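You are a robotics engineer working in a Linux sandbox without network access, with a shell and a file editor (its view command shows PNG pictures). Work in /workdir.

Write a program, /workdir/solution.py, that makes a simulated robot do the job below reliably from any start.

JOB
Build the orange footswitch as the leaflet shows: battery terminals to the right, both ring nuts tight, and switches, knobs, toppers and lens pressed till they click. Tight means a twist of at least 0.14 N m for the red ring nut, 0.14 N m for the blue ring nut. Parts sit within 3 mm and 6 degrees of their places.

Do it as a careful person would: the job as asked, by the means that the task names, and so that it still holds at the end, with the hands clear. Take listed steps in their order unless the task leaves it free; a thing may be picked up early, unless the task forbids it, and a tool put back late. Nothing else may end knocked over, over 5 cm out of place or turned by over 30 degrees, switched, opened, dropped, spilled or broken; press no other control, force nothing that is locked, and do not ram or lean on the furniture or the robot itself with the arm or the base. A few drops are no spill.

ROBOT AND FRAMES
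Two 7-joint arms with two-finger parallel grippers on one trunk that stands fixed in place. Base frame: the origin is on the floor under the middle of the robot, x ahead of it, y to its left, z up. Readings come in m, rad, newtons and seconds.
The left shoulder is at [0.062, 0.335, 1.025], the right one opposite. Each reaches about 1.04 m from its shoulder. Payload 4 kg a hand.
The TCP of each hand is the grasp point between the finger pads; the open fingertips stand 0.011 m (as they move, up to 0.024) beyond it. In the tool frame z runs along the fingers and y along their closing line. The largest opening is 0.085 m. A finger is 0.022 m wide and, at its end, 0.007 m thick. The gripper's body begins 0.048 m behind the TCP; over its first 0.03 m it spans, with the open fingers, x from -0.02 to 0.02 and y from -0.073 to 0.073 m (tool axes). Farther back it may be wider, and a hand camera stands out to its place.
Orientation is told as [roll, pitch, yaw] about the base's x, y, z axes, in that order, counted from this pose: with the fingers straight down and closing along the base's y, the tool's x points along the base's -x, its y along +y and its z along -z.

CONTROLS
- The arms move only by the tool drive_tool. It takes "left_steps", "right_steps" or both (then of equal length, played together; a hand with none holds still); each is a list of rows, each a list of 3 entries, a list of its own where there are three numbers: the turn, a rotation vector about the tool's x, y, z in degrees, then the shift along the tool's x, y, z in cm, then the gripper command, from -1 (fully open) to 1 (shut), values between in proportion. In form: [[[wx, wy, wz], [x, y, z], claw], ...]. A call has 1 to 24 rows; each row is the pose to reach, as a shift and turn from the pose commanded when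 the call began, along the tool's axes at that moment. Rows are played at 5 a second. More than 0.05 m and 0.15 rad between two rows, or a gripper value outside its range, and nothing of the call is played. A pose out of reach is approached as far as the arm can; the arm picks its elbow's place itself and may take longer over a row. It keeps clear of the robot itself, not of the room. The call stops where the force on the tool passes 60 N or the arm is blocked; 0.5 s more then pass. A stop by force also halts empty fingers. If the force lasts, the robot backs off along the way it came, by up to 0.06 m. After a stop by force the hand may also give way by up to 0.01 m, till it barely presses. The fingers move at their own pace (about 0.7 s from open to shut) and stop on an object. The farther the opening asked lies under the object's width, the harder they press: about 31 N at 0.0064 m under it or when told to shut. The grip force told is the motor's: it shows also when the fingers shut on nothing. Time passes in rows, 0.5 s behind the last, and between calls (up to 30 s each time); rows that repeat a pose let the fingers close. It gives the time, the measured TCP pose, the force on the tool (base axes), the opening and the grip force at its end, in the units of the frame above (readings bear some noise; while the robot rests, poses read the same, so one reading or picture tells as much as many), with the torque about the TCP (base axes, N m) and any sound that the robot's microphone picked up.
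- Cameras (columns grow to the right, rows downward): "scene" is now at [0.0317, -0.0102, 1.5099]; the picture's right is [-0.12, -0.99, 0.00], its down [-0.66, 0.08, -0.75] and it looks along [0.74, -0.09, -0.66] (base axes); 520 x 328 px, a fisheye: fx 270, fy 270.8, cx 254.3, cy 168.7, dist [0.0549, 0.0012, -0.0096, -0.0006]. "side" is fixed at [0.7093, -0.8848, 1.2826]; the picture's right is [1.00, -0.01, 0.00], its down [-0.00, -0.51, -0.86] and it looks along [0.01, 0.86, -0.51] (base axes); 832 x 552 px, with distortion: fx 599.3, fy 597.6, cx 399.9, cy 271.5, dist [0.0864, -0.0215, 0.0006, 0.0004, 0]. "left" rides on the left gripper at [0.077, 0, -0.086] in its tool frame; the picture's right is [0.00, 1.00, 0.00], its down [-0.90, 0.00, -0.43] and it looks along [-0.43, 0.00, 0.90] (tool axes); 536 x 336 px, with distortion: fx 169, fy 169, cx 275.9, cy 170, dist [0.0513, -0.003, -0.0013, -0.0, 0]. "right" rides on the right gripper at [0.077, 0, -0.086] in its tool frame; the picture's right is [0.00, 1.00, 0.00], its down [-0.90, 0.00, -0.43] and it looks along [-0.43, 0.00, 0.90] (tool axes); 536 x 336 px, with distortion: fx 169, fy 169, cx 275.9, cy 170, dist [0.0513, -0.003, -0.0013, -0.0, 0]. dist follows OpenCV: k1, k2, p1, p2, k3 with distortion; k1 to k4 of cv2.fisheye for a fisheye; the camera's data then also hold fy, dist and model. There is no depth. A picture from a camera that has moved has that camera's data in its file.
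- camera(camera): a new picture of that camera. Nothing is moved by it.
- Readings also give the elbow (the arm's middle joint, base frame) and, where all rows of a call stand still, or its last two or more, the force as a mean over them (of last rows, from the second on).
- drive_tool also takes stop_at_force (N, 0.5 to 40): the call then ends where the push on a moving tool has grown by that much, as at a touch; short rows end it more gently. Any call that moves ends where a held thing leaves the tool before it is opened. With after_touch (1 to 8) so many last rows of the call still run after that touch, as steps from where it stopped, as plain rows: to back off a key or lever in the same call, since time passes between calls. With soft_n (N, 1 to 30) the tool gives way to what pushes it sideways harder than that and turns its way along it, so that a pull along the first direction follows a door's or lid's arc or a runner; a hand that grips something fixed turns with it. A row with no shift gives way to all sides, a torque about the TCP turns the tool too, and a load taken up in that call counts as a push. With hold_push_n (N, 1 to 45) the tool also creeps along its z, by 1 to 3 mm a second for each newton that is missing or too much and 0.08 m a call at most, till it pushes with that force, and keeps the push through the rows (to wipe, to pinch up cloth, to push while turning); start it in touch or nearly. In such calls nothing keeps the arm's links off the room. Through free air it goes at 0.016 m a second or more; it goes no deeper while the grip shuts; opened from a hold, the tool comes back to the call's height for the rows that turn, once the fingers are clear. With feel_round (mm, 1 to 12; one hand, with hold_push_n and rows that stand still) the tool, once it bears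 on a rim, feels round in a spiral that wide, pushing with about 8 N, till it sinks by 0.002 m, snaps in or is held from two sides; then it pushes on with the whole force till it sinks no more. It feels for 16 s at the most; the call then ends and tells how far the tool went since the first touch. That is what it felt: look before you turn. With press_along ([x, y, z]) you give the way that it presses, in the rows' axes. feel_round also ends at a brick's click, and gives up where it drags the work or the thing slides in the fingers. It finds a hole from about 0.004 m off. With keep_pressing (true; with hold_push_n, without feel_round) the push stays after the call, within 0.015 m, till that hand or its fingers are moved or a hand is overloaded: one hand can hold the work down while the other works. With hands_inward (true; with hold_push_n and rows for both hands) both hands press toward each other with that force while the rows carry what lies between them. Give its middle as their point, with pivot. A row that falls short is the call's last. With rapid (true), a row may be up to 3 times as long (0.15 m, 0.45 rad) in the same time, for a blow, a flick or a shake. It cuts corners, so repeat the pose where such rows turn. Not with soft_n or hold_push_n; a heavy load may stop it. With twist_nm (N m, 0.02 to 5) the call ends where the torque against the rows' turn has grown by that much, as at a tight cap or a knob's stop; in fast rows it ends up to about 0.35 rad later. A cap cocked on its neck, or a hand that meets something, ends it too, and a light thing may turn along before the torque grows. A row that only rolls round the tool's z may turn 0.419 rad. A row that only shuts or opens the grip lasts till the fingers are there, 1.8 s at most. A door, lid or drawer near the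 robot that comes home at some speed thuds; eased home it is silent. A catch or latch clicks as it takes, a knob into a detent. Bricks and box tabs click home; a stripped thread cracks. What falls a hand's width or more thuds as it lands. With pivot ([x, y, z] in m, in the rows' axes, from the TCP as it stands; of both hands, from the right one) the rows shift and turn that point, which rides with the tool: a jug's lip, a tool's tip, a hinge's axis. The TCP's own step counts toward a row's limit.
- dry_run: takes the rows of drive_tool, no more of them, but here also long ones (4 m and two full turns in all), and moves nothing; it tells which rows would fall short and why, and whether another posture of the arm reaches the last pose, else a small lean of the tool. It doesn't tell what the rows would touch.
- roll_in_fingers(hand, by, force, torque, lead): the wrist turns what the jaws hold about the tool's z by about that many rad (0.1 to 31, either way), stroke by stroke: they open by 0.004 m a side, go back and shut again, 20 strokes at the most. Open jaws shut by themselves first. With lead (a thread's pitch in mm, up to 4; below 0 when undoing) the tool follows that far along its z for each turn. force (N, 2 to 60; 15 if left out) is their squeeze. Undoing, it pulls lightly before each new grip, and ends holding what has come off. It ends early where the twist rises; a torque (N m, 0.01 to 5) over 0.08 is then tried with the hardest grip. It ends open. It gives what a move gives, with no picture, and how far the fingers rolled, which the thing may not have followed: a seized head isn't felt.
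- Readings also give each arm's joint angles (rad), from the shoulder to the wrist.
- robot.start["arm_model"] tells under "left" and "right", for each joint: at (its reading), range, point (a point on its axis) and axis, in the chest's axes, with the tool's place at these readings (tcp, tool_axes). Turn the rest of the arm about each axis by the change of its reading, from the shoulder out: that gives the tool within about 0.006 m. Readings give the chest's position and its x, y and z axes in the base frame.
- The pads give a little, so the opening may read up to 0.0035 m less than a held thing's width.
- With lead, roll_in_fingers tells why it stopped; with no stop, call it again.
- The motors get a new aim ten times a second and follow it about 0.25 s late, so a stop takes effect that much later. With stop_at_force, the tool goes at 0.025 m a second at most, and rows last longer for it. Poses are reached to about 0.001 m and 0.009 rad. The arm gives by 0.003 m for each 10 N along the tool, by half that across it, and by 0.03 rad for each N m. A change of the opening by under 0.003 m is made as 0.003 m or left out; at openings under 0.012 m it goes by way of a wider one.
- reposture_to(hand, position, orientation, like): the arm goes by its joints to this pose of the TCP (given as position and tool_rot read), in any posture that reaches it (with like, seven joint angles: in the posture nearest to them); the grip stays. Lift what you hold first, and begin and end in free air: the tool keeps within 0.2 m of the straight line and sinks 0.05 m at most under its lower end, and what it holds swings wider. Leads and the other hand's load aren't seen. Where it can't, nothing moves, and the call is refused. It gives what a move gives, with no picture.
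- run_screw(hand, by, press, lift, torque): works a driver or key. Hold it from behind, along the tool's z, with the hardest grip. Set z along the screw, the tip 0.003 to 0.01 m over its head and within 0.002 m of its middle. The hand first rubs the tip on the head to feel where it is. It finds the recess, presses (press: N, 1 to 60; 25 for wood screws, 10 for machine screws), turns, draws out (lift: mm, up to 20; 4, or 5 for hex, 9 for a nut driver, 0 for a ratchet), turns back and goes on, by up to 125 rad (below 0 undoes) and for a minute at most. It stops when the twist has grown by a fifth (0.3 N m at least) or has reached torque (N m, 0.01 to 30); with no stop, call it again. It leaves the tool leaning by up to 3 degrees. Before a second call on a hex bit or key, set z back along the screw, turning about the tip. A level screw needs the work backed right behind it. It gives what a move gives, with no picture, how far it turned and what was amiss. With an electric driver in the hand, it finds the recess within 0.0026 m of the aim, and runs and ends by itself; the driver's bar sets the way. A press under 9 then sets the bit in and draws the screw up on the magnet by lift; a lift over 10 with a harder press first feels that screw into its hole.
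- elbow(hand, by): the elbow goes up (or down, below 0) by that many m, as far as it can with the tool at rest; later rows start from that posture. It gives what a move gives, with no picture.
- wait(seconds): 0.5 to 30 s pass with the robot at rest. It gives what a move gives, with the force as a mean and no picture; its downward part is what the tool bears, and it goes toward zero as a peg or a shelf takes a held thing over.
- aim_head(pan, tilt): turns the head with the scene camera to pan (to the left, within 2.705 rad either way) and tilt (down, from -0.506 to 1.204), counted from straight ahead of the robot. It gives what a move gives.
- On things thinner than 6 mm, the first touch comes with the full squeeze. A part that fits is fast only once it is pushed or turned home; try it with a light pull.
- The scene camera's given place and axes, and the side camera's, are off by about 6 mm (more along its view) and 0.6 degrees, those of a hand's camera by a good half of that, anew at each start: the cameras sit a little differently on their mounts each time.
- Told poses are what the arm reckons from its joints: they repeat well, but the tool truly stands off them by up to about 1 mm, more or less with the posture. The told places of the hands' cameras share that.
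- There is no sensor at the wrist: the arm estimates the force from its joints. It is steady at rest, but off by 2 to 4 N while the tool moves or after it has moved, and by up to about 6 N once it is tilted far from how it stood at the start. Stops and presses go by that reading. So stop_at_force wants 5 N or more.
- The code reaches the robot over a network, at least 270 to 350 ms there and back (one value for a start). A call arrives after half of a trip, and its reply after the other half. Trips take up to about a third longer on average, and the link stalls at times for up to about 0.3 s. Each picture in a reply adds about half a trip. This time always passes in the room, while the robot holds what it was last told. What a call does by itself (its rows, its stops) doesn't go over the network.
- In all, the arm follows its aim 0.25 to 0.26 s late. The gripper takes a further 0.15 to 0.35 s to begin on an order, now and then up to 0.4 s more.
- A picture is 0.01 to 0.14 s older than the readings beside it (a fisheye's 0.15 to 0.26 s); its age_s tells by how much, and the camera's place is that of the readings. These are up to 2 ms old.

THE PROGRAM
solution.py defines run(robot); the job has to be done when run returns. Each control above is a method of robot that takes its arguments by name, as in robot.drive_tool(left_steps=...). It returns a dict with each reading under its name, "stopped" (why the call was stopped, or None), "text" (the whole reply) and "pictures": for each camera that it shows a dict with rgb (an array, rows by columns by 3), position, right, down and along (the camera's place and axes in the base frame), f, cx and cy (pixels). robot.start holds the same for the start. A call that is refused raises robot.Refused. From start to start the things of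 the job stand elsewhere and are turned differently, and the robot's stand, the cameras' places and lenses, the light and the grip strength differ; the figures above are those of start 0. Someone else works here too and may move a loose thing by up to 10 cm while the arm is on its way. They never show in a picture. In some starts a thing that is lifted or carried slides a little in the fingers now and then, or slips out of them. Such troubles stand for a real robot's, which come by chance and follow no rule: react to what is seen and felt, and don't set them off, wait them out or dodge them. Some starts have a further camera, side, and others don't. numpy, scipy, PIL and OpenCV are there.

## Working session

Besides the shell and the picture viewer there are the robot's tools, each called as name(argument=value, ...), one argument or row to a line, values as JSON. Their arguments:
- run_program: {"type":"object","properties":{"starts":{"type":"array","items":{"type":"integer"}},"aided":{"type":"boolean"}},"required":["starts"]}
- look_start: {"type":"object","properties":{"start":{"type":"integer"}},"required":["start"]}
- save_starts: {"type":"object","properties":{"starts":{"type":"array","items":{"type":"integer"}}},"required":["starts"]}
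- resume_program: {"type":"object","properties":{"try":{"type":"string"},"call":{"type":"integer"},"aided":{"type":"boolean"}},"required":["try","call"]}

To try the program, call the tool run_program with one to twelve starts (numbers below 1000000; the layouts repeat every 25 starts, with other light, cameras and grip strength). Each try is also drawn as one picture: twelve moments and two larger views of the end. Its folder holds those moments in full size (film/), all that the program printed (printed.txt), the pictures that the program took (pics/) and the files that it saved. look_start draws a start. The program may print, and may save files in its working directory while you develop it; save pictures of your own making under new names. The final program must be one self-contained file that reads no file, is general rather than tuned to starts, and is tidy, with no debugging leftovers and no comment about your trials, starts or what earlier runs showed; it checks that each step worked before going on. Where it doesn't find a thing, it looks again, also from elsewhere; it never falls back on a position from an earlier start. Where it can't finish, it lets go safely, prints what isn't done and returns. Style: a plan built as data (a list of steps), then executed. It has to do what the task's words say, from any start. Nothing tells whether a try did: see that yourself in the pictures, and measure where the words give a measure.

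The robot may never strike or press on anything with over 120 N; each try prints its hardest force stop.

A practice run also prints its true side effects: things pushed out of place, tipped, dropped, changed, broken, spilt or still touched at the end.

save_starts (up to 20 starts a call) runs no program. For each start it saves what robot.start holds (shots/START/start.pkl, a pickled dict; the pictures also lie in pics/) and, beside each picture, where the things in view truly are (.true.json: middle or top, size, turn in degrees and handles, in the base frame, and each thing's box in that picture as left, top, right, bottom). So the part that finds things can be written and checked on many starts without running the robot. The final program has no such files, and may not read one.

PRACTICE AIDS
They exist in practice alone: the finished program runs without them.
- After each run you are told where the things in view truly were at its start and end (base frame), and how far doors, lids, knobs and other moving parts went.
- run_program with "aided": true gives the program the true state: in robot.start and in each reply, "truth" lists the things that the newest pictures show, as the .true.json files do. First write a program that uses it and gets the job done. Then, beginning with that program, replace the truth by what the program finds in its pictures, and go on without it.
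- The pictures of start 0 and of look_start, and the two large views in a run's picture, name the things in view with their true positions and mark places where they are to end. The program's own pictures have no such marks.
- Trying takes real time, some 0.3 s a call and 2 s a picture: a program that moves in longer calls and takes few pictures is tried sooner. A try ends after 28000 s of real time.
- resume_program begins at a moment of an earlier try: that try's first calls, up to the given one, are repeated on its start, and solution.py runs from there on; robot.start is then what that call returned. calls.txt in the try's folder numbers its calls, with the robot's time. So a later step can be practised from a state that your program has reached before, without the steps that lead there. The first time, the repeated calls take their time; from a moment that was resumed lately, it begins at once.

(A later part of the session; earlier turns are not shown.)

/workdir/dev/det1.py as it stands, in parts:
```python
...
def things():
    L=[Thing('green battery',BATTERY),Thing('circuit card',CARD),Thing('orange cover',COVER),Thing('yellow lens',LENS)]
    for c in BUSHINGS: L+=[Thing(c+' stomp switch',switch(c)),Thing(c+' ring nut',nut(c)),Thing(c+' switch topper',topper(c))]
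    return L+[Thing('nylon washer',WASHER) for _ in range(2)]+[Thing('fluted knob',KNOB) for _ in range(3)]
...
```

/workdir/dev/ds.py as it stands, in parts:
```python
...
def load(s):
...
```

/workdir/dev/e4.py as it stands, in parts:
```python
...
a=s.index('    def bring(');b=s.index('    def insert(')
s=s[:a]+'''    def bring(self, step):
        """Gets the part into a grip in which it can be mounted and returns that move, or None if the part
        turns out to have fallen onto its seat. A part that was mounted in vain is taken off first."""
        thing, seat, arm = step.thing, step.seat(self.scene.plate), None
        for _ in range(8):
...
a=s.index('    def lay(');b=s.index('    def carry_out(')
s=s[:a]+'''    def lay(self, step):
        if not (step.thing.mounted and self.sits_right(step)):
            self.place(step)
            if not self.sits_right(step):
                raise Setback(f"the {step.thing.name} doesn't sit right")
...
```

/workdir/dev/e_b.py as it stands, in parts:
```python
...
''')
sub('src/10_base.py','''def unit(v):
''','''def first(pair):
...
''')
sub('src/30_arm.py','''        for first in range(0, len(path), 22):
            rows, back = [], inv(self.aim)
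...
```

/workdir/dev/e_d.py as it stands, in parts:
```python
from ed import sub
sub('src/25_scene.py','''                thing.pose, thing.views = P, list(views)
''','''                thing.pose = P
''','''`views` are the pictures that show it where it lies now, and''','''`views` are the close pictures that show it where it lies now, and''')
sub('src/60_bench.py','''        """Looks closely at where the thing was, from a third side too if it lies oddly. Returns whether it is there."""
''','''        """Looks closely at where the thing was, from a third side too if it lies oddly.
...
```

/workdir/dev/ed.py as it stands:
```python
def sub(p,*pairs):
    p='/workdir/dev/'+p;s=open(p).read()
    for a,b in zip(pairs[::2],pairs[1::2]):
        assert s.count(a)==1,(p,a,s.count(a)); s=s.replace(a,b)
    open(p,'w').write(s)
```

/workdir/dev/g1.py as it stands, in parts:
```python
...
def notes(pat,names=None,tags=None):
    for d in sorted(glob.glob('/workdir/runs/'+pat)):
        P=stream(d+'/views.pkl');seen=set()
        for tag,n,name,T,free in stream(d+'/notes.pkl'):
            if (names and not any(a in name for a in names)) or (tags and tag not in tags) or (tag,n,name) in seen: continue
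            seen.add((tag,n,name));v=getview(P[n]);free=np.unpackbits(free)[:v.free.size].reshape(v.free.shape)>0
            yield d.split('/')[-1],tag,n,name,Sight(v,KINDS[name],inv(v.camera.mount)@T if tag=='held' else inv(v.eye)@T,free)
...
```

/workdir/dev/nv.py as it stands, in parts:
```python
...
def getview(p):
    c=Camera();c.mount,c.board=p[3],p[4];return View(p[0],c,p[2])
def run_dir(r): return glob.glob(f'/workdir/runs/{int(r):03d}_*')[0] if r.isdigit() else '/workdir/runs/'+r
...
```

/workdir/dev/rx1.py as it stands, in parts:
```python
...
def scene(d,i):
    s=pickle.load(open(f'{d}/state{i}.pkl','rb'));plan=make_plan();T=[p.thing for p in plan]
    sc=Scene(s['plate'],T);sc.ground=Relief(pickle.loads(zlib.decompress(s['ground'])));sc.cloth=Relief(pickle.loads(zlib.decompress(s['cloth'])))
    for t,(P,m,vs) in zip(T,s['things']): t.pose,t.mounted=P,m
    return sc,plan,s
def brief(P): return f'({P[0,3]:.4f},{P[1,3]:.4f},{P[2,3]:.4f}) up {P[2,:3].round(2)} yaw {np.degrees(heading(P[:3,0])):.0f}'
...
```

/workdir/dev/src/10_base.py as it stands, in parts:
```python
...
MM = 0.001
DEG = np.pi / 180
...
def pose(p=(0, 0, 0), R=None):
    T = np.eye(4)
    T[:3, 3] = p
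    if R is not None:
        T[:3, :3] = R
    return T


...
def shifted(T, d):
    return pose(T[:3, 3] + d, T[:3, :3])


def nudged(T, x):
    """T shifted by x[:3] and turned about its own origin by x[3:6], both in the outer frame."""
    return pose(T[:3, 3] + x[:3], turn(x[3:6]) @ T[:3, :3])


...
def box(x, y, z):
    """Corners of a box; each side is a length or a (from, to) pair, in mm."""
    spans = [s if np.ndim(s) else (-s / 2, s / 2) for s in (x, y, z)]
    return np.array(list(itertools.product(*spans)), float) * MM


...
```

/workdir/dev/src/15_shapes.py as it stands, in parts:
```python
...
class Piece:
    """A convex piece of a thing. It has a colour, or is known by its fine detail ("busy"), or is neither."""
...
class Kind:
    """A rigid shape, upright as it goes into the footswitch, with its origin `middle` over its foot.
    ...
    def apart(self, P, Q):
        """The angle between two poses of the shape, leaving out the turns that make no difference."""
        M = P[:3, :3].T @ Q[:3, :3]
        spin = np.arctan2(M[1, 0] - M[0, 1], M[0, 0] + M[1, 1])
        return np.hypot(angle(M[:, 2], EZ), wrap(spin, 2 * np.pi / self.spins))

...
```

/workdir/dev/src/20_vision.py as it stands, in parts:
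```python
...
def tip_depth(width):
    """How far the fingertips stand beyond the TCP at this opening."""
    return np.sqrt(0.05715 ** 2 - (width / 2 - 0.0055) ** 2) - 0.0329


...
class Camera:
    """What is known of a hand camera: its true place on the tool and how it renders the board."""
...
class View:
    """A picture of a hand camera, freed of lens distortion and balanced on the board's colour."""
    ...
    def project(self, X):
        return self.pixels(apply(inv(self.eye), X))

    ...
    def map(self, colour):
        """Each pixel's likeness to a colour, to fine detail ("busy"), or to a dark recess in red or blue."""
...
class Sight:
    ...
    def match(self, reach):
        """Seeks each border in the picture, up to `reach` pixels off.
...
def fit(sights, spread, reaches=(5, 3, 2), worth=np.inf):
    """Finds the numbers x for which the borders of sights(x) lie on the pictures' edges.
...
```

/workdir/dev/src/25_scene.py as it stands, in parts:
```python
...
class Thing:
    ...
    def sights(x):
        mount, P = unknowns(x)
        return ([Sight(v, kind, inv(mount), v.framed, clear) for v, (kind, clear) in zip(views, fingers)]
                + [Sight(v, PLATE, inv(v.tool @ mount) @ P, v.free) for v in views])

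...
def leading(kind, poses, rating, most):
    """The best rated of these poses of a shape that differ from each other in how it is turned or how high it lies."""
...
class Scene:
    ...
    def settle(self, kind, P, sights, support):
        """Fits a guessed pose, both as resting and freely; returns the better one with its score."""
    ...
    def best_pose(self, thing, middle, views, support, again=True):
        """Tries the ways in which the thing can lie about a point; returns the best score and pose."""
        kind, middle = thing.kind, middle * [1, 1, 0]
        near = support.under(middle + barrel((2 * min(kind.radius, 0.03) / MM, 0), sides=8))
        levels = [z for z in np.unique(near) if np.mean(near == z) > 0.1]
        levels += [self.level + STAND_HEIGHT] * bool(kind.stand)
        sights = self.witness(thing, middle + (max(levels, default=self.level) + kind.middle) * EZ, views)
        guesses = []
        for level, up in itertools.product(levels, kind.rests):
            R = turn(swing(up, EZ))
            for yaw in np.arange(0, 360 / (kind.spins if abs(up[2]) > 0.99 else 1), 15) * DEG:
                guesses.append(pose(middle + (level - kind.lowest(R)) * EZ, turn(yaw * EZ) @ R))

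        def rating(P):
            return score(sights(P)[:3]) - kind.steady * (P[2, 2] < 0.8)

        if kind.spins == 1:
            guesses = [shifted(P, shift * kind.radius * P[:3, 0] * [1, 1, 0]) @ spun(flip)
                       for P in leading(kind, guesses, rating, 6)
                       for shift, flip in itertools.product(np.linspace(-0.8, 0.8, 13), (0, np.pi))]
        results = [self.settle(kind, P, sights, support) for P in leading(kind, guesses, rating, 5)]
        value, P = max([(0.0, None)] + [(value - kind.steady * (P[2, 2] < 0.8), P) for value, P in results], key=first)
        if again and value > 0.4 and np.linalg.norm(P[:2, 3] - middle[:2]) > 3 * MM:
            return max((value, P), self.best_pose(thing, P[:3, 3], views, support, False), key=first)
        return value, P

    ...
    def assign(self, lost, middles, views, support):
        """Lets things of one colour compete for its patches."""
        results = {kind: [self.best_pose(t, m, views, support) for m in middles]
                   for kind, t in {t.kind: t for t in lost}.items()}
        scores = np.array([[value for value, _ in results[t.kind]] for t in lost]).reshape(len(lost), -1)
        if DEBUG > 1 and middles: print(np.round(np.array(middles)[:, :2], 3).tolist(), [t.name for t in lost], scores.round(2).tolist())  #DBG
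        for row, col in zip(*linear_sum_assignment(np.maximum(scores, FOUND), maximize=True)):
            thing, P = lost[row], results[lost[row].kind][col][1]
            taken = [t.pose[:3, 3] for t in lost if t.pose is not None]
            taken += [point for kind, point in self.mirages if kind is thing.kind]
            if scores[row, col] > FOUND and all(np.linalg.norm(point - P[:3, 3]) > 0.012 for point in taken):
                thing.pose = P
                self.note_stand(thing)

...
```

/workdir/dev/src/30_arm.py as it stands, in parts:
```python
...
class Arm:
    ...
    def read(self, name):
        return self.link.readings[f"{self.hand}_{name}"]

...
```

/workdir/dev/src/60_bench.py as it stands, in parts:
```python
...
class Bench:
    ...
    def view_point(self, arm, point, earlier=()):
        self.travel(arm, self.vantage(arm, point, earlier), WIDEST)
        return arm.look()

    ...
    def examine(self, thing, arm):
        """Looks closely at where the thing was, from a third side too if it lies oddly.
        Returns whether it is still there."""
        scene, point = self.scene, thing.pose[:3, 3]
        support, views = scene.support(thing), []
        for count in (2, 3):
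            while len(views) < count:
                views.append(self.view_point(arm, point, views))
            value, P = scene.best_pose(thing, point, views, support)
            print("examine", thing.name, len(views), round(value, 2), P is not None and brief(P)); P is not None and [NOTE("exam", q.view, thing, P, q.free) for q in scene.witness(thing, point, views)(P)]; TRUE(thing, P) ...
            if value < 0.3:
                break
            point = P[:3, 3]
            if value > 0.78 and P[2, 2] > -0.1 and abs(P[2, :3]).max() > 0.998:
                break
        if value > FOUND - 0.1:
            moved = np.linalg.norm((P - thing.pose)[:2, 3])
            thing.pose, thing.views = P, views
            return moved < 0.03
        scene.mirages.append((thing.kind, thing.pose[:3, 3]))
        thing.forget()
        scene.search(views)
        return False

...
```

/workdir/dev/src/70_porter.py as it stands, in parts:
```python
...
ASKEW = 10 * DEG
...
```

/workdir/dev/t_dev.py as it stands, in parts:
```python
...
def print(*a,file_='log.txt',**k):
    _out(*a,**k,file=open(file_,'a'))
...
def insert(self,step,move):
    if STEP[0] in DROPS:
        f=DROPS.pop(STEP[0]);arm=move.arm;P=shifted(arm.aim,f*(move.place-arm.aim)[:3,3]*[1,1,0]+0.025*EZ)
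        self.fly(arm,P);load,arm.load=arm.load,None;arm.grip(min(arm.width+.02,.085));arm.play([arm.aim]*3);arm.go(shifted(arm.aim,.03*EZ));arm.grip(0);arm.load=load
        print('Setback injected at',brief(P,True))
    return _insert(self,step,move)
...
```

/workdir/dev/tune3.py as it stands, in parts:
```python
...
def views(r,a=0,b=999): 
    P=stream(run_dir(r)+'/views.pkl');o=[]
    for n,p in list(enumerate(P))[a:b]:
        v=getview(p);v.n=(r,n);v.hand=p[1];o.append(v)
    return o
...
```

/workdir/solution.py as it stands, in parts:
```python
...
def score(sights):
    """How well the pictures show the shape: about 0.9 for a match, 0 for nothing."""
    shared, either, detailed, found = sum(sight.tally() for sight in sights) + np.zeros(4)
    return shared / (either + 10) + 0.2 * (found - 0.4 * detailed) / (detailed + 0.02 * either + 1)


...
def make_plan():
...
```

```bash
cd /workdir; awk '/injected at \(0.701/{f=1} f' runs/023_start330/log.txt | cut -c1-150 | sed -n 76,125p; echo; for d in runs/0{1,2}*_start*; do [ -f $d/log.txt ] && grep -H "^Setback" $d/log.txt | grep -v "start305\|start330" ; done | cut -c1-130 | sed 's/runs\///; s/\/log.txt:Setback//' | uniq -c | tail -50; ls -d runs/0{1,2}*_start* | wc -l
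```

```text
grip 24.0 [ 0.1  0.  -0. ] [0.  0.3 0. ]
stop (0.621,-0.100,0.782) 105/0/0
in hand 0.96 0.97 [-0.2 -0.  -0.2] [-0. -1.  0.] 24.0 [1.36]
   truth red ring nut [ 1.2 -0.2  0.1] tilt 179 1.0 yaw -160.0 -29.7
examine red ring nut 2 0.94 (0.6216,-0.1003,0.7615) up [-0.  0.  1.] yaw 3
   TRUE red ring nut [ 0.6 -0.3  0.5] tilt 180 0.0 yaw -160.0 3.1 [0.757, 0.765]
plan cost 0.0 0.0 True
move right (0.622,-0.100,0.783) 333/0/0 (0.696,-0.032,0.835) 345/0/0
hover 0.92 (0.6216,-0.1003,0.7615) up [-0.  0.  1.] yaw 4 [0. 0. 0.]
grip 24.0 [-0.1  0.   0. ] [0.  0.1 0. ]
in hand 0.91 0.93 [ 0.1 -0.   0.6] [ 0. -1. -0.] 24.0 [1.25]
   truth red ring nut [ 0.8 -0.8  0.6] tilt 180 0.9 yaw -149.0 14.9
plate [ 0.  -0.1] 0.12 0.97
above [-0.3  0.1 19.9] allowed 4.0 [-1.3  0.7 -0.1] False
touch [-0.1  0.5  1.7] allowed 4.0 [-1.4  0.1  1.5] False
plate [-0.3  0. ] 0.1 0.92
mounted 0.59 0.83 [-3.2  0.2 -2.4] [-0.6  0.5 -0.2]
   TRUE red ring nut [1.2 0.1 7.6] tilt 180 0.0 yaw -146.0 -89.6 [0.802, 0.81]
plate [-0.  -0.5] 0.02 0.58
mounted 0.65 0.8 [-0.9 -0.1 -5.1] [-0.5 -0.1  0. ]
   TRUE red ring nut [ 1.1 -0.4  7.6] tilt 180 0.0 yaw -146.0 -89.6 [0.802, 0.81]
Setback with the red ring nut: the red ring nut doesn't sit right
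  survey blue ring nut (0.7136,-0.3195,0.7615) up [-0.  0.  1.] yaw -0
  survey knob (0.7423,-0.4604,0.7665) up [-0.  0.  1.] yaw 6
  survey knob (0.7231,-0.4126,0.7665) up [-0.  0.  1.] yaw -0
  survey knob (0.8035,-0.4224,0.7665) up [-0.  0.  1.] yaw -1
  survey red topper (0.5993,-0.1822,0.7635) up [-0.  0.  1.] yaw -0
  survey blue topper (0.5830,-0.3371,0.7635) up [-0.  0.  1.] yaw -0
  survey lens (0.6450,-0.4306,0.7638) up [-0.  0.  1.] yaw 2
plate [-0.5 -0.7] -0.07 0.92
nut 0.2 False
   TRUE red ring nut [ 0.2 -0.5  7.5] tilt 180 0.0 yaw -146.0 -89.9 [0.802, 0.81]
nut 0.2 False
   TRUE red ring nut [ 0.2 -0.5  7.5] tilt 180 0.0 yaw -146.0 -89.9 [0.802, 0.81]
nut 0.3 False
   TRUE red ring nut [ 0.2 -0.5  7.5] tilt 180 0.0 yaw -146.0 -89.9 [0.802, 0.81]
nut 0.3 False
   TRUE red ring nut [ 0.2 -0.5  7.5] tilt 180 0.0 yaw -146.0 -89.9 [0.802, 0.81]
nut 0.4 False
   TRUE red ring nut [ 0.2 -0.5  7.5] tilt 180 0.0 yaw -146.0 -89.9 [0.802, 0.81]
nut 0.2 False
   TRUE red ring nut [ 0.2 -0.5  7.5] tilt 180 0.0 yaw -146.0 -89.9 [0.802, 0.81]
plan cost 0.0 11.6 False
move right (0.696,-0.032,0.835) 90/0/0 False
wrong width 8.8
examine red ring nut 2 0.14 (0.6973,-0.0333,0.8280) up [0. 0. 1.] yaw 4
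   TRUE red ring nut [ 1.3 -1.3 22. ] tilt 180 0.0 yaw -165.0 3.9 [0.802, 0.81]
seek red ring nut [ 0.7  -0.03  0.76] False
seek red ring nut [ 0.7  -0.03  0.76] False
seek red ring nut [ 0.7  -0.1   0.76] False

      1 017_start100 with the battery: the fingers met something at the battery
      1 017_start1007 with the red switch: something is in the way of putting the red switch down
      1 017_start1007 with the red switch: the fingers met something at the red switch
      4 017_start1007 with the red switch: something is in the way of putting the red switch down
      2 017_start109 with the blue switch: the fingers met something at the blue switch
      1 017_start109 with the card: the card slipped in the fingers
      1 017_start112 with the cover: no way to move the cover was found
      1 017_start114 with the red switch: the fingers met something at the red switch
      1 017_start119 with the cover: the cover couldn't be got into a good grip
      1 017_start122 with the blue switch: the blue switch hasn't clicked
      5 017_start122 with the blue switch: the blue switch isn't to be found
      1 017_start5 with the blue switch: the fingers met something at the blue switch
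      1 018_start104 with the knob: the knob doesn't go onto its seat
      1 018_start108 with the battery: something is in the way of putting the battery down
      1 018_start108 with the cover: the cover doesn't go onto its seat
      1 018_start108 with the knob: the knob isn't to be made out
      1 018_start110 with the cover: the right arm was stopped: stopped in row 1 (right hand): the force on the tool 
      1 018_start110 with the cover: the cover slipped in the fingers
      2 018_start110 with the cover: something is in the way of putting the cover down
      1 018_start110 with the knob: the knob hasn't clicked
      1 018_start110 with the knob: something is in the way of putting the knob down
      1 018_start110 with the knob: no way to move the knob was found
      1 018_start110 with the knob: the knob doesn't go onto its seat
      1 018_start110 with the knob: the knob hasn't clicked
      1 018_start110 with the knob: something is in the way of putting the knob down
      6 018_start112 with the cover: no way to move the cover was found
      2 018_start122 with the lens: the lens couldn't be got into a good grip
      1 022_start112 with the cover: no grip fits the cover where it lies
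      1 023_start113 with the blue ring nut: the fingers met something at the blue ring nut
45
```

```bash
cd /workdir; python3 - <<'E'
import glob,re,collections,numpy as np
W=collections.defaultdict(list)
for f in glob.glob('runs/02[0-3]_start*/log.txt')+glob.glob('runs/01[4-9]_start*/log.txt'):
    name=None
    for l in open(f):
        m=re.match(r'===== \d+ (.*) call',l)
        if m: name=m.group(1).split()[-1]
        m=re.match(r'grip ([\d.]+)',l)
        if m: W[name].append(float(m.group(1)))
for k,v in W.items(): print(k,len(v),np.percentile(v,[0,2,10,50,90,98,100]).round(1))
E
```

```text
battery 49 [26.2 26.3 26.4 26.5 48.8 49.3 49.3]
switch 102 [20.7 20.7 20.7 21.1 21.3 21.3 22.4]
card 25 [43.9 43.9 43.9 44.  44.1 44.3 44.4]
cover 46 [57.9 57.9 58.  58.1 62.4 66.6 66.6]
washer 45 [24.7 24.8 24.8 25.7 26.4 26.8 26.9]
nut 43 [21.6 21.6 22.3 23.6 24.1 24.1 24.1]
knob 63 [18.3 18.3 18.4 18.7 18.9 19.1 19.2]
topper 45 [20.3 21.1 21.5 21.6 22.1 22.1 22.1]
lens 26 [12.  12.2 12.7 12.8 12.9 13.2 13.3]
```

```bash
cd /workdir/dev; cat nv.py; cat rx1.py | head -40; cat > /tmp/nutv.py <<'E'
import sys,pickle,numpy as np,cv2
sys.path.insert(0,'/workdir/dev')
src=''.join(open(f).read() for f in sorted(__import__('glob').glob('/workdir/dev/src/*.py')))
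exec(src)
def stream(p):
    f=open(p,'rb');o=[]
    while True:
        try:o.append(pickle.load(f))
        except EOFError:return o
d='/workdir/runs/023_start330'
N=stream(d+'/notes.pkl');V=stream(d+'/views.pkl')
tiles=[]
def tile(V,n,P):
    p=V[n];c=Camera();c.mount,c.board=p[3],p[4];v=View(p[0],c,p[2])
    u=v.project(P[:3,3]);r=24
    im=cv2.getRectSubPix(np.clip(v.rgb,0,1),(2*r,2*r),tuple(map(float,u)))
    return cv2.resize((im*255).astype(np.uint8),None,fx=5,fy=5,interpolation=cv2.INTER_CUBIC)
for tag,n,name,P,fr in N:
    if name=='red ring nut' and tag in('exam','hover'):
        print(len(tiles),tag,n,P[:3,3].round(3));tiles.append(tile(V,n,P))
tiles=tiles[:3]+tiles[-8:-2]
rows=[np.hstack(tiles[i:i+3]) for i in (0,3,6)]
cv2.imwrite('/workdir/dev/a.png',np.vstack(rows)[...,::-1])
E
python3 /tmp/nutv.py | tail -12
```

```text
from vt import *
from PIL import Image
def stream(p):
    f=open(p,'rb');o=[]
    while True:
        try:o.append(pickle.load(f))
        except EOFError:return o
KINDS={s.thing.name:s.thing.kind for s in make_plan()};KINDS['plate']=PLATE;KINDS['lid']=LID
def getview(p):
    c=Camera();c.mount,c.board=p[3],p[4];return View(p[0],c,p[2])
def run_dir(r): return glob.glob(f'/workdir/runs/{int(r):03d}_*')[0] if r.isdigit() else '/workdir/runs/'+r
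if __name__=='__main__':
    d=run_dir(sys.argv[1]);P=stream(d+'/views.pkl')
    if sys.argv[2]=='v':   # raw views
        ims=[cv2.putText(P[int(n)][0]['rgb'].copy(),n,(3,14),0,.5,(255,255,0),1) for n in sys.argv[3:]]
        if len(ims)==1: ims=[cv2.resize(ims[0],None,fx=2,fy=2,interpolation=cv2.INTER_CUBIC)];w=1
        else: w=2
    elif sys.argv[2]=='c':   # crops about the fingers
        ims=[cv2.putText(cv2.resize(P[int(n)][0]['rgb'][120:290,191:361],(400,400),interpolation=cv2.INTER_CUBIC),n,(3,14),0,.5,(255,255,0),1) for n in sys.argv[3:]];w=3
    else:
        ims=[];w=5
        for tag,n,name,T,free in stream(d+'/notes.pkl'):
            if sys.argv[2] not in(tag,'all') or (sys.argv[3:] and not any(a in name or a==str(n) for a in sys.argv[3:])): continue
            v=getview(P[n]);free=np.unpackbits(free)[:v.free.size].reshape(v.free.shape)>0
            ims.append(tile(Sight(v,KINDS[name],inv(v.camera.mount)@T if tag=='held' else inv(v.eye)@T,free),240,txt=f'{n} {tag} {name}'))
    w=min(w,len(ims));ims+=[ims[0]*0]*(-len(ims)%w)
    Image.fromarray(np.vstack([np.hstack(ims[i:i+w]) for i in range(0,len(ims),w)])).save('/workdir/dev/a.png')
from nv import *
import vt,zlib
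def scene(d,i):
    s=pickle.load(open(f'{d}/state{i}.pkl','rb'));plan=make_plan();T=[p.thing for p in plan]
    sc=Scene(s['plate'],T);sc.ground=Relief(pickle.loads(zlib.decompress(s['ground'])));sc.cloth=Relief(pickle.loads(zlib.decompress(s['cloth'])))
    for t,(P,m,vs) in zip(T,s['things']): t.pose,t.mounted=P,m
    return sc,plan,s
def brief(P): return f'({P[0,3]:.4f},{P[1,3]:.4f},{P[2,3]:.4f}) up {P[2,:3].round(2)} yaw {np.degrees(heading(P[:3,0])):.0f}'
if __name__=='__main__':
  for r,i,vs,at in [('018_start110',0,(15,16),(.8166,.2411,.7657)),('018_start110',0,(20,21),(.621,.062,.7657)),('018_start108',4,(56,57),(.9015,.0562,.775)),('018_start108',4,(61,62),(.598,-.009,.776))]:
    d=run_dir(r);P=stream(d+'/views.pkl');sc,plan,s=scene(d,i);t=sc.things[i];t0=time.time()
    v,Q=sc.best_pose(t,np.array(at),[getview(P[n]) for n in vs],sc.support(t));print(r,round(v,2),brief(Q),round(time.time()-t0,1))
13 hover 135 [ 0.552 -0.241  0.764]
14 exam 137 [ 0.597 -0.181  0.761]
15 exam 138 [ 0.597 -0.181  0.761]
16 hover 139 [ 0.597 -0.181  0.761]
17 exam 153 [ 0.712 -0.192  0.804]
18 exam 154 [ 0.712 -0.192  0.804]
19 hover 155 [ 0.712 -0.192  0.804]
20 exam 158 [ 0.622 -0.1    0.761]
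21 exam 157 [ 0.622 -0.1    0.761]
22 hover 159 [ 0.622 -0.1    0.761]
23 exam 174 [ 0.697 -0.033  0.828]
24 exam 175 [ 0.697 -0.033  0.828]
```

View /workdir/dev/a.png

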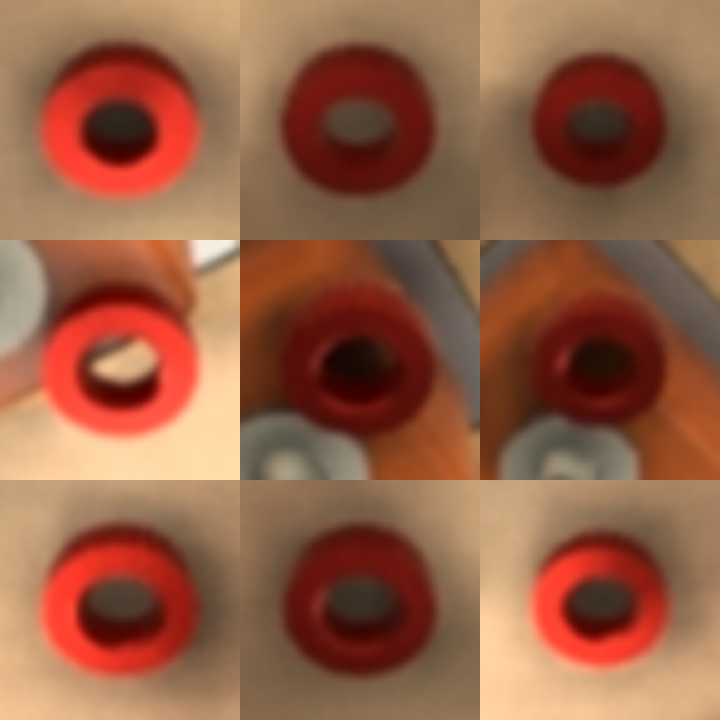

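```bash
cd /workdir/dev; rm -rf old/src_v4; cp -r src old/src_v4; python3 - <<'E'
from ed import sub
sub('src/25_scene.py',
'''        results = [self.settle(kind, P, sights, support) for P in leading(kind, guesses, rating, 5)]
''','''        guesses = leading(kind, guesses, rating, 5) + [thing.pose] * (again and thing.pose is not None)
        results = [self.settle(kind, P, sights, support) for P in guesses]
''',
'''            taken = [t.pose[:3, 3] for t in lost if t.pose is not None]
''','''            taken = [t.pose[:3, 3] for t in self.things if t.pose is not None and t.kind.colour == thing.kind.colour]
''')
sub('src/60_bench.py',
'''        scene, point = self.scene, thing.pose[:3, 3]
        support, views = scene.support(thing), []
        for count in (2, 3):
            while len(views) < count:
                views.append(self.view_point(arm, point, views))
            value, P = scene.best_pose(thing, point, views, support)
''','''        scene, was = self.scene, thing.pose[:3, 3]
        support, views = scene.support(thing), []
        for count in (2, 3):
            point = thing.pose[:3, 3]
            while len(views) < count:
                views.append(self.view_point(arm, point, views))
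            value, P = scene.best_pose(thing, point, views, support)
''',
'''            point = P[:3, 3]
            if value > 0.78''','''            thing.pose = P
            if value > 0.78''',
'''            moved = np.linalg.norm((P - thing.pose)[:2, 3])
            thing.pose, thing.views = P, views
            return moved < 0.03
        scene.mirages.append((thing.kind, thing.pose[:3, 3]))
''','''            thing.views = views
            return np.linalg.norm(P[:2, 3] - was[:2]) < 0.03
        scene.mirages.append((thing.kind, was))
''')
E
cat vt.py | head -20; cat > /tmp/t1.py <<'E'
import sys;sys.path.insert(0,'/workdir/dev')
from rx1 import *
d=run_dir('023_start330');N=stream(d+'/notes.pkl');V=stream(d+'/views.pkl')
ns=[(n,P) for tag,n,name,P,fr in N if name=='red ring nut' and tag=='exam']
print([(n,P[:3,3].round(3).tolist()) for n,P in ns[:8]])
sc,plan,s=scene(d,7);t=sc.things[7]
vs=[getview(V[n]) for n in sorted({n for n,P in ns[2:7]})]
t.pose=ns[2][1]
v,Q=sc.best_pose(t,t.pose[:3,3],vs,sc.support(t));print(len(vs),v,brief(Q))
t.pose=None
v,Q=sc.best_pose(t,ns[2][1][:3,3],vs,sc.support(t));print(v,brief(Q))
E
python3 /tmp/t1.py
```

```text
import pickle,numpy as np,glob,sys,time
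for f in sorted(glob.glob('/workdir/dev/src/*.py')): exec(compile(open(f).read(),f,'exec'))
np.set_printoptions(precision=2,suppress=True,linewidth=200)
from mont import mont
def tile(s,size=200,reach=2,txt=None):
    w,zoom,labels=s.draw();lo=np.array([w[1].start,w[0].start]);hi=np.array([w[1].stop,w[0].stop])
    c=(lo+hi)/2;r=max(hi-lo)/2+3;lo=c-r;sc=size/(2*r)
    M=np.array([[sc,0,-lo[0]*sc],[0,sc,-lo[1]*sc]])
    rgb=s.view.rgb*np.where(s.free,1,0.6)[...,None].astype(np.float32)
    im=(np.clip(cv2.warpAffine(rgb,M,(size,size),flags=cv2.INTER_CUBIC),0,1)**0.8*255).astype(np.uint8)
    for p in s.kind.pieces:
        if p.colour in('busy','recess',None): cv2.polylines(im,[cv2.convexHull(((s.pixels(p.corners)-lo)*sc).astype(np.int32))],True,(0,255,255),1)
    for col,P,uv,n in s.borders():
        for q in uv: cv2.circle(im,tuple(np.round((q-lo)*sc).astype(int).tolist()),1,(0,255,0),-1)
    for q in s.match(reach)[0][:,3:5]: cv2.circle(im,tuple(np.round((q-lo)*sc).astype(int).tolist()),0,(255,0,255),-1)
    if txt: cv2.putText(im,txt,(2,12),0,.4,(0,0,0),1)
    return im
def rect(v,o,a,b,ra,rb,sc=6,grid=10,gam=0.75):
    """picture on the plane o + a*s + b*t (mm ranges), b upward"""
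    s=np.arange(ra[0],ra[1],1/sc);t=np.arange(rb[1],rb[0],-1/sc);S,T=np.meshgrid(s,t)
[(107, [0.704, -0.269, 0.761]), (108, [0.704, -0.269, 0.761]), (120, [0.702, -0.175, 0.818]), (121, [0.702, -0.175, 0.818]), (122, [0.703, -0.175, 0.828]), (120, [0.703, -0.175, 0.828]), (121, [0.703, -0.175, 0.828]), (132, [0.552, -0.24, 0.764])]
3 0.5322389177582776 (0.7023,-0.1746,0.8258) up [-0.8   0.49 -0.36] yaw 54
0.4935350207383753 (0.7026,-0.1749,0.8274) up [ 0.83  0.39 -0.4 ] yaw -18
```

```bash
cd /workdir/dev; python3 - <<'E'
from ed import sub
sub('src/25_scene.py',
'''        guesses = leading(kind, guesses, rating, 5) + [thing.pose] * (again and thing.pose is not None)
        results = [self.settle(kind, P, sights, support) for P in guesses]
''','''        results = [self.settle(kind, P, sights, support) for P in leading(kind, guesses, rating, 5)]
        if thing.pose is not None:
            results.append((score(sights(thing.pose)) - 0.1, thing.pose))
''')
E
python3 /tmp/t1.py; cat build.py; python3 build.py; wc /workdir/solution.py; python3 -m pyflakes /workdir/solution.py; grep -n "DBG\|DEBUG\|NOTE\|TRUE(\|brief\|traceback" /workdir/solution.py; head -40 /workdir/solution.py; awk 'length>120' /workdir/solution.py | wc -l
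```

```text
[(107, [0.704, -0.269, 0.761]), (108, [0.704, -0.269, 0.761]), (120, [0.702, -0.175, 0.818]), (121, [0.702, -0.175, 0.818]), (122, [0.703, -0.175, 0.828]), (120, [0.703, -0.175, 0.828]), (121, [0.703, -0.175, 0.828]), (132, [0.552, -0.24, 0.764])]
3 0.8027078164134523 (0.7017,-0.1749,0.8183) up [-0.73  0.62  0.29] yaw 15
0.4935350207383753 (0.7026,-0.1749,0.8274) up [ 0.83  0.39 -0.4 ] yaw -18
import sys,glob
files=sorted(glob.glob('/workdir/dev/src/*.py'))
upto=sys.argv[1] if len(sys.argv)>1 else '99'
s=''.join(open(f).read() for f in files if f.split('/')[-1][:2]<=upto)
if len(sys.argv)<=2: s=''.join(l for l in s.splitlines(True) if not l.rstrip().endswith('#DBG'))
for e in sys.argv[2:]: s+='\n'+open(e).read()
open('/workdir/solution.py','w').write(s)
 1871 11611 92362 /workdir/solution.py
import collections
import functools
import itertools
import re

import cv2
import numpy as np
from scipy.optimize import linear_sum_assignment, linprog
from scipy.spatial import ConvexHull
from scipy.spatial.transform import Rotation

# ------------------------------------------------------------------ geometry

MM = 0.001
DEG = np.pi / 180
EX, EY, EZ = np.eye(3)
HANDS = ("left", "right")


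def first(pair):
    return pair[0]


def unit(v):
    return np.asarray(v, float) / (np.linalg.norm(v, axis=-1, keepdims=True) + 1e-12)


def turn(w):
    """Rotation matrix of a rotation vector."""
    return cv2.Rodrigues(np.asarray(w, float))[0]


def turn_of(R):
    return Rotation.from_matrix(R).as_rotvec()


def angle(a, b):
    return float(np.arccos(np.clip(unit(a) @ unit(b), -1, 1)))
8
python3.13: No module named pyflakes
```

```bash
cd /workdir/dev; awk 'length>120 {print FILENAME":"FNR": "$0}' src/*.py | grep -v "#DBG"; cat > lint.py <<'E'
import ast,sys,builtins,re,collections
s=open('/workdir/solution.py').read();t=ast.parse(s)
names=collections.Counter(re.findall(r'[A-Za-z_]\w*',s))
defs=set()
for n in ast.walk(t):
    if isinstance(n,(ast.FunctionDef,ast.ClassDef)): defs.add(n.name)
    if isinstance(n,ast.Name) and isinstance(n.ctx,ast.Store): defs.add(n.id)
    if isinstance(n,ast.arg): defs.add(n.arg)
    if isinstance(n,ast.alias): defs.add((n.asname or n.name).split('.')[0])
    if isinstance(n,ast.ExceptHandler) and n.name: defs.add(n.name)
print('undefined',{n.id for n in ast.walk(t) if isinstance(n,ast.Name) and isinstance(n.ctx,ast.Load) and n.id not in defs and not hasattr(builtins,n.id)})
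print('once',[d for d in defs if names[d]==1])
print('attrs stored only',{n.attr for n in ast.walk(t) if isinstance(n,ast.Attribute) and isinstance(n.ctx,ast.Store)}-{n.attr for n in ast.walk(t) if isinstance(n,ast.Attribute) and isinstance(n.ctx,ast.Load)})
for f in ast.walk(t):
    if isinstance(f,ast.FunctionDef):
        st={n.id for n in ast.walk(f) if isinstance(n,ast.Name) and isinstance(n.ctx,ast.Store)}|{a.arg for a in f.args.args}
        ld={n.id for n in ast.walk(f) if isinstance(n,ast.Name) and isinstance(n.ctx,ast.Load)}
        if st-ld-{'_','self'}: print(f.name,st-ld-{'_','self'})
print('long',[i+1 for i,l in enumerate(s.split('\n')) if len(l)>120])
print('blank',[m.start() for m in re.finditer(r'\n\n\n\n',s)], [s[:m.start()].count('\n') for m in re.finditer(r'\S\n\n# ---',s)])
E
python3 lint.py
```

```text
src/15_shapes.py:79: COVER = Kind([Piece(np.vstack([box(185, 56.6, (0, 36)), box(182, 53.6, (38.2, 38.3)), box(179, 50.6, (38.9, 39))]), "orange"),
src/20_vision.py:265:             cols, rows = np.clip(np.round((uv - low + 0.5) * zoom - 0.5), 0, np.array(labels.shape[::-1]) - 1).astype(int).T
src/40_planner.py:57:         bite = (self.tools[:, :3, 3] * along).sum(1) + tip_depth(self.widths * MM) + 0.7 * kind.middle * abs(along[:, 2])
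src/40_planner.py:121:             cost[chosen] += np.where(need > rise, np.inf, need / MM) + np.clip(close, 0, 6) + 0.4 * np.clip(cloth, 0, 40)
src/60_bench.py:97:         dense = np.array([shifted(a, f * (b - a)[:3, 3]) for a, b in zip(path, path[1:]) for f in (0, 0.33, 0.67)] + [goal])
src/70_porter.py:100:             x, share = fit(lambda x: sights(nudged(held, x)), [MM, 0.5 * MM, 2 * MM, 0.01, 0.04, 0.01], (9, 6, 4, 3, 3), 16)
src/80_builder.py:19:                 if np.linalg.norm((thing.pose - seat)[:3, 3]) < 4 * MM and thing.kind.apart(thing.pose, seat) < 10 * DEG:
src/80_builder.py:114:         """Turns a ring nut down. Returns whether it is tight: the twist has risen, and it is felt at the thread's end."""
undefined set()
once []
attrs stored only set()
long [186, 469, 1111, 1175, 1382, 1588, 1692, 1778]
blank [50533] [9, 830]
```

```bash
cd /workdir/dev; python3 - <<'E'
from ed import sub
sub('src/10_base.py','import collections\n','''"""Builds the orange footswitch with two arms and their hand cameras.

make_plan() lists the leaflet's steps and Builder carries them out. For each part it fits a model to
close pictures, plans a grip (by way of the board if the part has to be turned or handed on), mounts
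the part, and checks the result: by sight if it is laid, by its click if it is pressed, and by twist and
height if it is screwed down.
"""
import collections
''')
sub('src/15_shapes.py','''COVER = Kind([Piece(np.vstack([box(185, 56.6, (0, 36)), box(182, 53.6, (38.2, 38.3)), box(179, 50.6, (38.9, 39))]), "orange"),
''','''COVER = Kind([Piece(np.vstack([box(185, 56.6, (0, 36)), box(182, 53.6, (38.2, 38.3)), box(179, 50.6, (38.9, 39))]),
                    "orange"),
''')
sub('src/20_vision.py','''            cols, rows = np.clip(np.round((uv - low + 0.5) * zoom - 0.5), 0, np.array(labels.shape[::-1]) - 1).astype(int).T
''','''            zoomed = np.round((uv - low + 0.5) * zoom - 0.5)
            cols, rows = np.clip(zoomed, 0, np.array(labels.shape[::-1]) - 1).astype(int).T
''')
sub('src/40_planner.py','''        bite = (self.tools[:, :3, 3] * along).sum(1) + tip_depth(self.widths * MM) + 0.7 * kind.middle * abs(along[:, 2])
''','''        past_middle = (self.tools[:, :3, 3] * along).sum(1) + tip_depth(self.widths * MM)
        bite = past_middle + 0.7 * kind.middle * abs(along[:, 2])
''','''            cost[chosen] += np.where(need > rise, np.inf, need / MM) + np.clip(close, 0, 6) + 0.4 * np.clip(cloth, 0, 40)
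''','''            cost[chosen] += np.where(need > rise, np.inf, need / MM)
            cost[chosen] += np.clip(close, 0, 6) + 0.4 * np.clip(cloth, 0, 40)
''')
sub('src/60_bench.py','''        dense = np.array([shifted(a, f * (b - a)[:3, 3]) for a, b in zip(path, path[1:]) for f in (0, 0.33, 0.67)] + [goal])
''','''        dense = np.array([shifted(a, f * (b - a)[:3, 3]) for a, b in zip(path, path[1:]) for f in (0, 0.33, 0.67)]
                         + [goal])
''')
sub('src/70_porter.py','''            x, share = fit(lambda x: sights(nudged(held, x)), [MM, 0.5 * MM, 2 * MM, 0.01, 0.04, 0.01], (9, 6, 4, 3, 3), 16)
''','''            spread = [MM, 0.5 * MM, 2 * MM, 0.01, 0.04, 0.01]
            x, share = fit(lambda x: sights(nudged(held, x)), spread, (9, 6, 4, 3, 3), 16)
''')
sub('src/80_builder.py','''                if np.linalg.norm((thing.pose - seat)[:3, 3]) < 4 * MM and thing.kind.apart(thing.pose, seat) < 10 * DEG:
''','''                if np.linalg.norm((thing.pose - seat)[:3, 3]) < 4 * MM and thing.kind.apart(thing.pose, seat) < ASKEW:
''','''        """Turns a ring nut down. Returns whether it is tight: the twist has risen, and it is felt at the thread's end."""
''','''        """Turns a ring nut down. Returns whether it is tight: the twist has risen, and it is at the thread's end."""
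''')
s=open('src/30_arm.py').read()
open('src/30_arm.py','w').write('\n'+s.rstrip('\n')+'\n' if not s.startswith('\n\n') else s.rstrip('\n')+'\n')
E
python3 build.py; python3 lint.py; grep -n -B3 -A1 "^# ---" /workdir/solution.py | head -70 | cut -c1-100; sed -n '/def see_plate/,/def survey/p' /workdir/solution.py; python3 pl1.py 0 7 | tail -5
```

```text
undefined set()
once []
attrs stored only set()
long []
blank [] [16]
16-from scipy.spatial import ConvexHull
17-from scipy.spatial.transform import Rotation
18-
19:# ------------------------------------------------------------------ geometry
20-
--
114-    return points[np.unique(np.round(points / spacing), axis=0, return_index=True)[1]]
115-
116-
117:# ------------------------------------------------------------------ the shapes of things (mm)
118-
--
212-            + [barrel((8, 0), (8, 31 if y < 0 else 24), at=(x, y), sides=8) for x in (-36, 36) f
213-
214-
215:# ------------------------------------------------------------------ the gripper
216-
--
251-    return kind, clear
252-
253-
254:# ------------------------------------------------------------------ pictures
255-
--
392-        return cv2.remap(self.rgb, uv.astype(np.float32), None, cv2.INTER_LINEAR, borderMode=cv2
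393-
394-
395:# ------------------------------------------------------------------ matching shapes to pictures
396-
--
551-    return x, share
552-
553-
554:# ------------------------------------------------------------------ where things are
555-
--
840-            self.ground = self.ground.plus([apply(place, corners) for corners in thing.kind.stan
841-
842-
843:# ------------------------------------------------------------------ the arms
844-
--
1063-        return self.within_reach(pose(point + height * EZ - R @ MOUNT[:3, 3], R), WORK_REACH)
1064-
1065-
1066:# ------------------------------------------------------------------ how to take things
1067-
--
1255-        return self.stops[n], tools[n]
1256-
1257-
1258:# ------------------------------------------------------------------ the plan
1259-
--
1298-    ]
1299-
1300-
1301:# ------------------------------------------------------------------ looking and getting about
1302-
--
1503-        raise Setback(f"the {thing.name} isn't to be made out")
1504-
1505-
1506:# ------------------------------------------------------------------ taking parts and putting t
1507-
--
1686-                    self.let_go(arm)
1687-
1688-
1689:# ------------------------------------------------------------------ mounting the parts
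    def see_plate(self, arm, view):
        """Follows the plate, which has some play in its jig: by the sockets, or by the cover once that is on."""
        cover = [t for t in self.things if t.mounted and t.kind is COVER]
        kind, place = (LID, inv(self.scene.plate) @ cover[0].pose) if cover else (PLATE, np.eye(4))
        front = self.scene.bodies(t for t in self.things if t.mounted
                                  and (t.pose[2, 3] > self.scene.level + 0.04 or not cover))
        if arm.load:
            front += [apply(view.tool @ arm.load.held, piece.corners) for piece in arm.load.thing.kind.pieces]
        free = view.free & ~view.paint(front, inv(view.eye), 1)

        def moved(plate, x):
            return nudged(plate, [x[0], x[1], 0, 0, 0, x[2]])

        x, _ = fit(lambda x: [Sight(view, kind, inv(view.eye) @ moved(arm.plate, x) @ place, free)],
                   [MM, MM, 0.01], (4, 3, 2), 12)
        for each in self.arms:
            each.plate = moved(each.plate, x)

    def survey(self):
1194
0 3s battery:lr blue_switch:lr cover:lr lens:rr
7 4s battery:lr red_switch:ll blue_switch:lr cover:lr knob:rr
```

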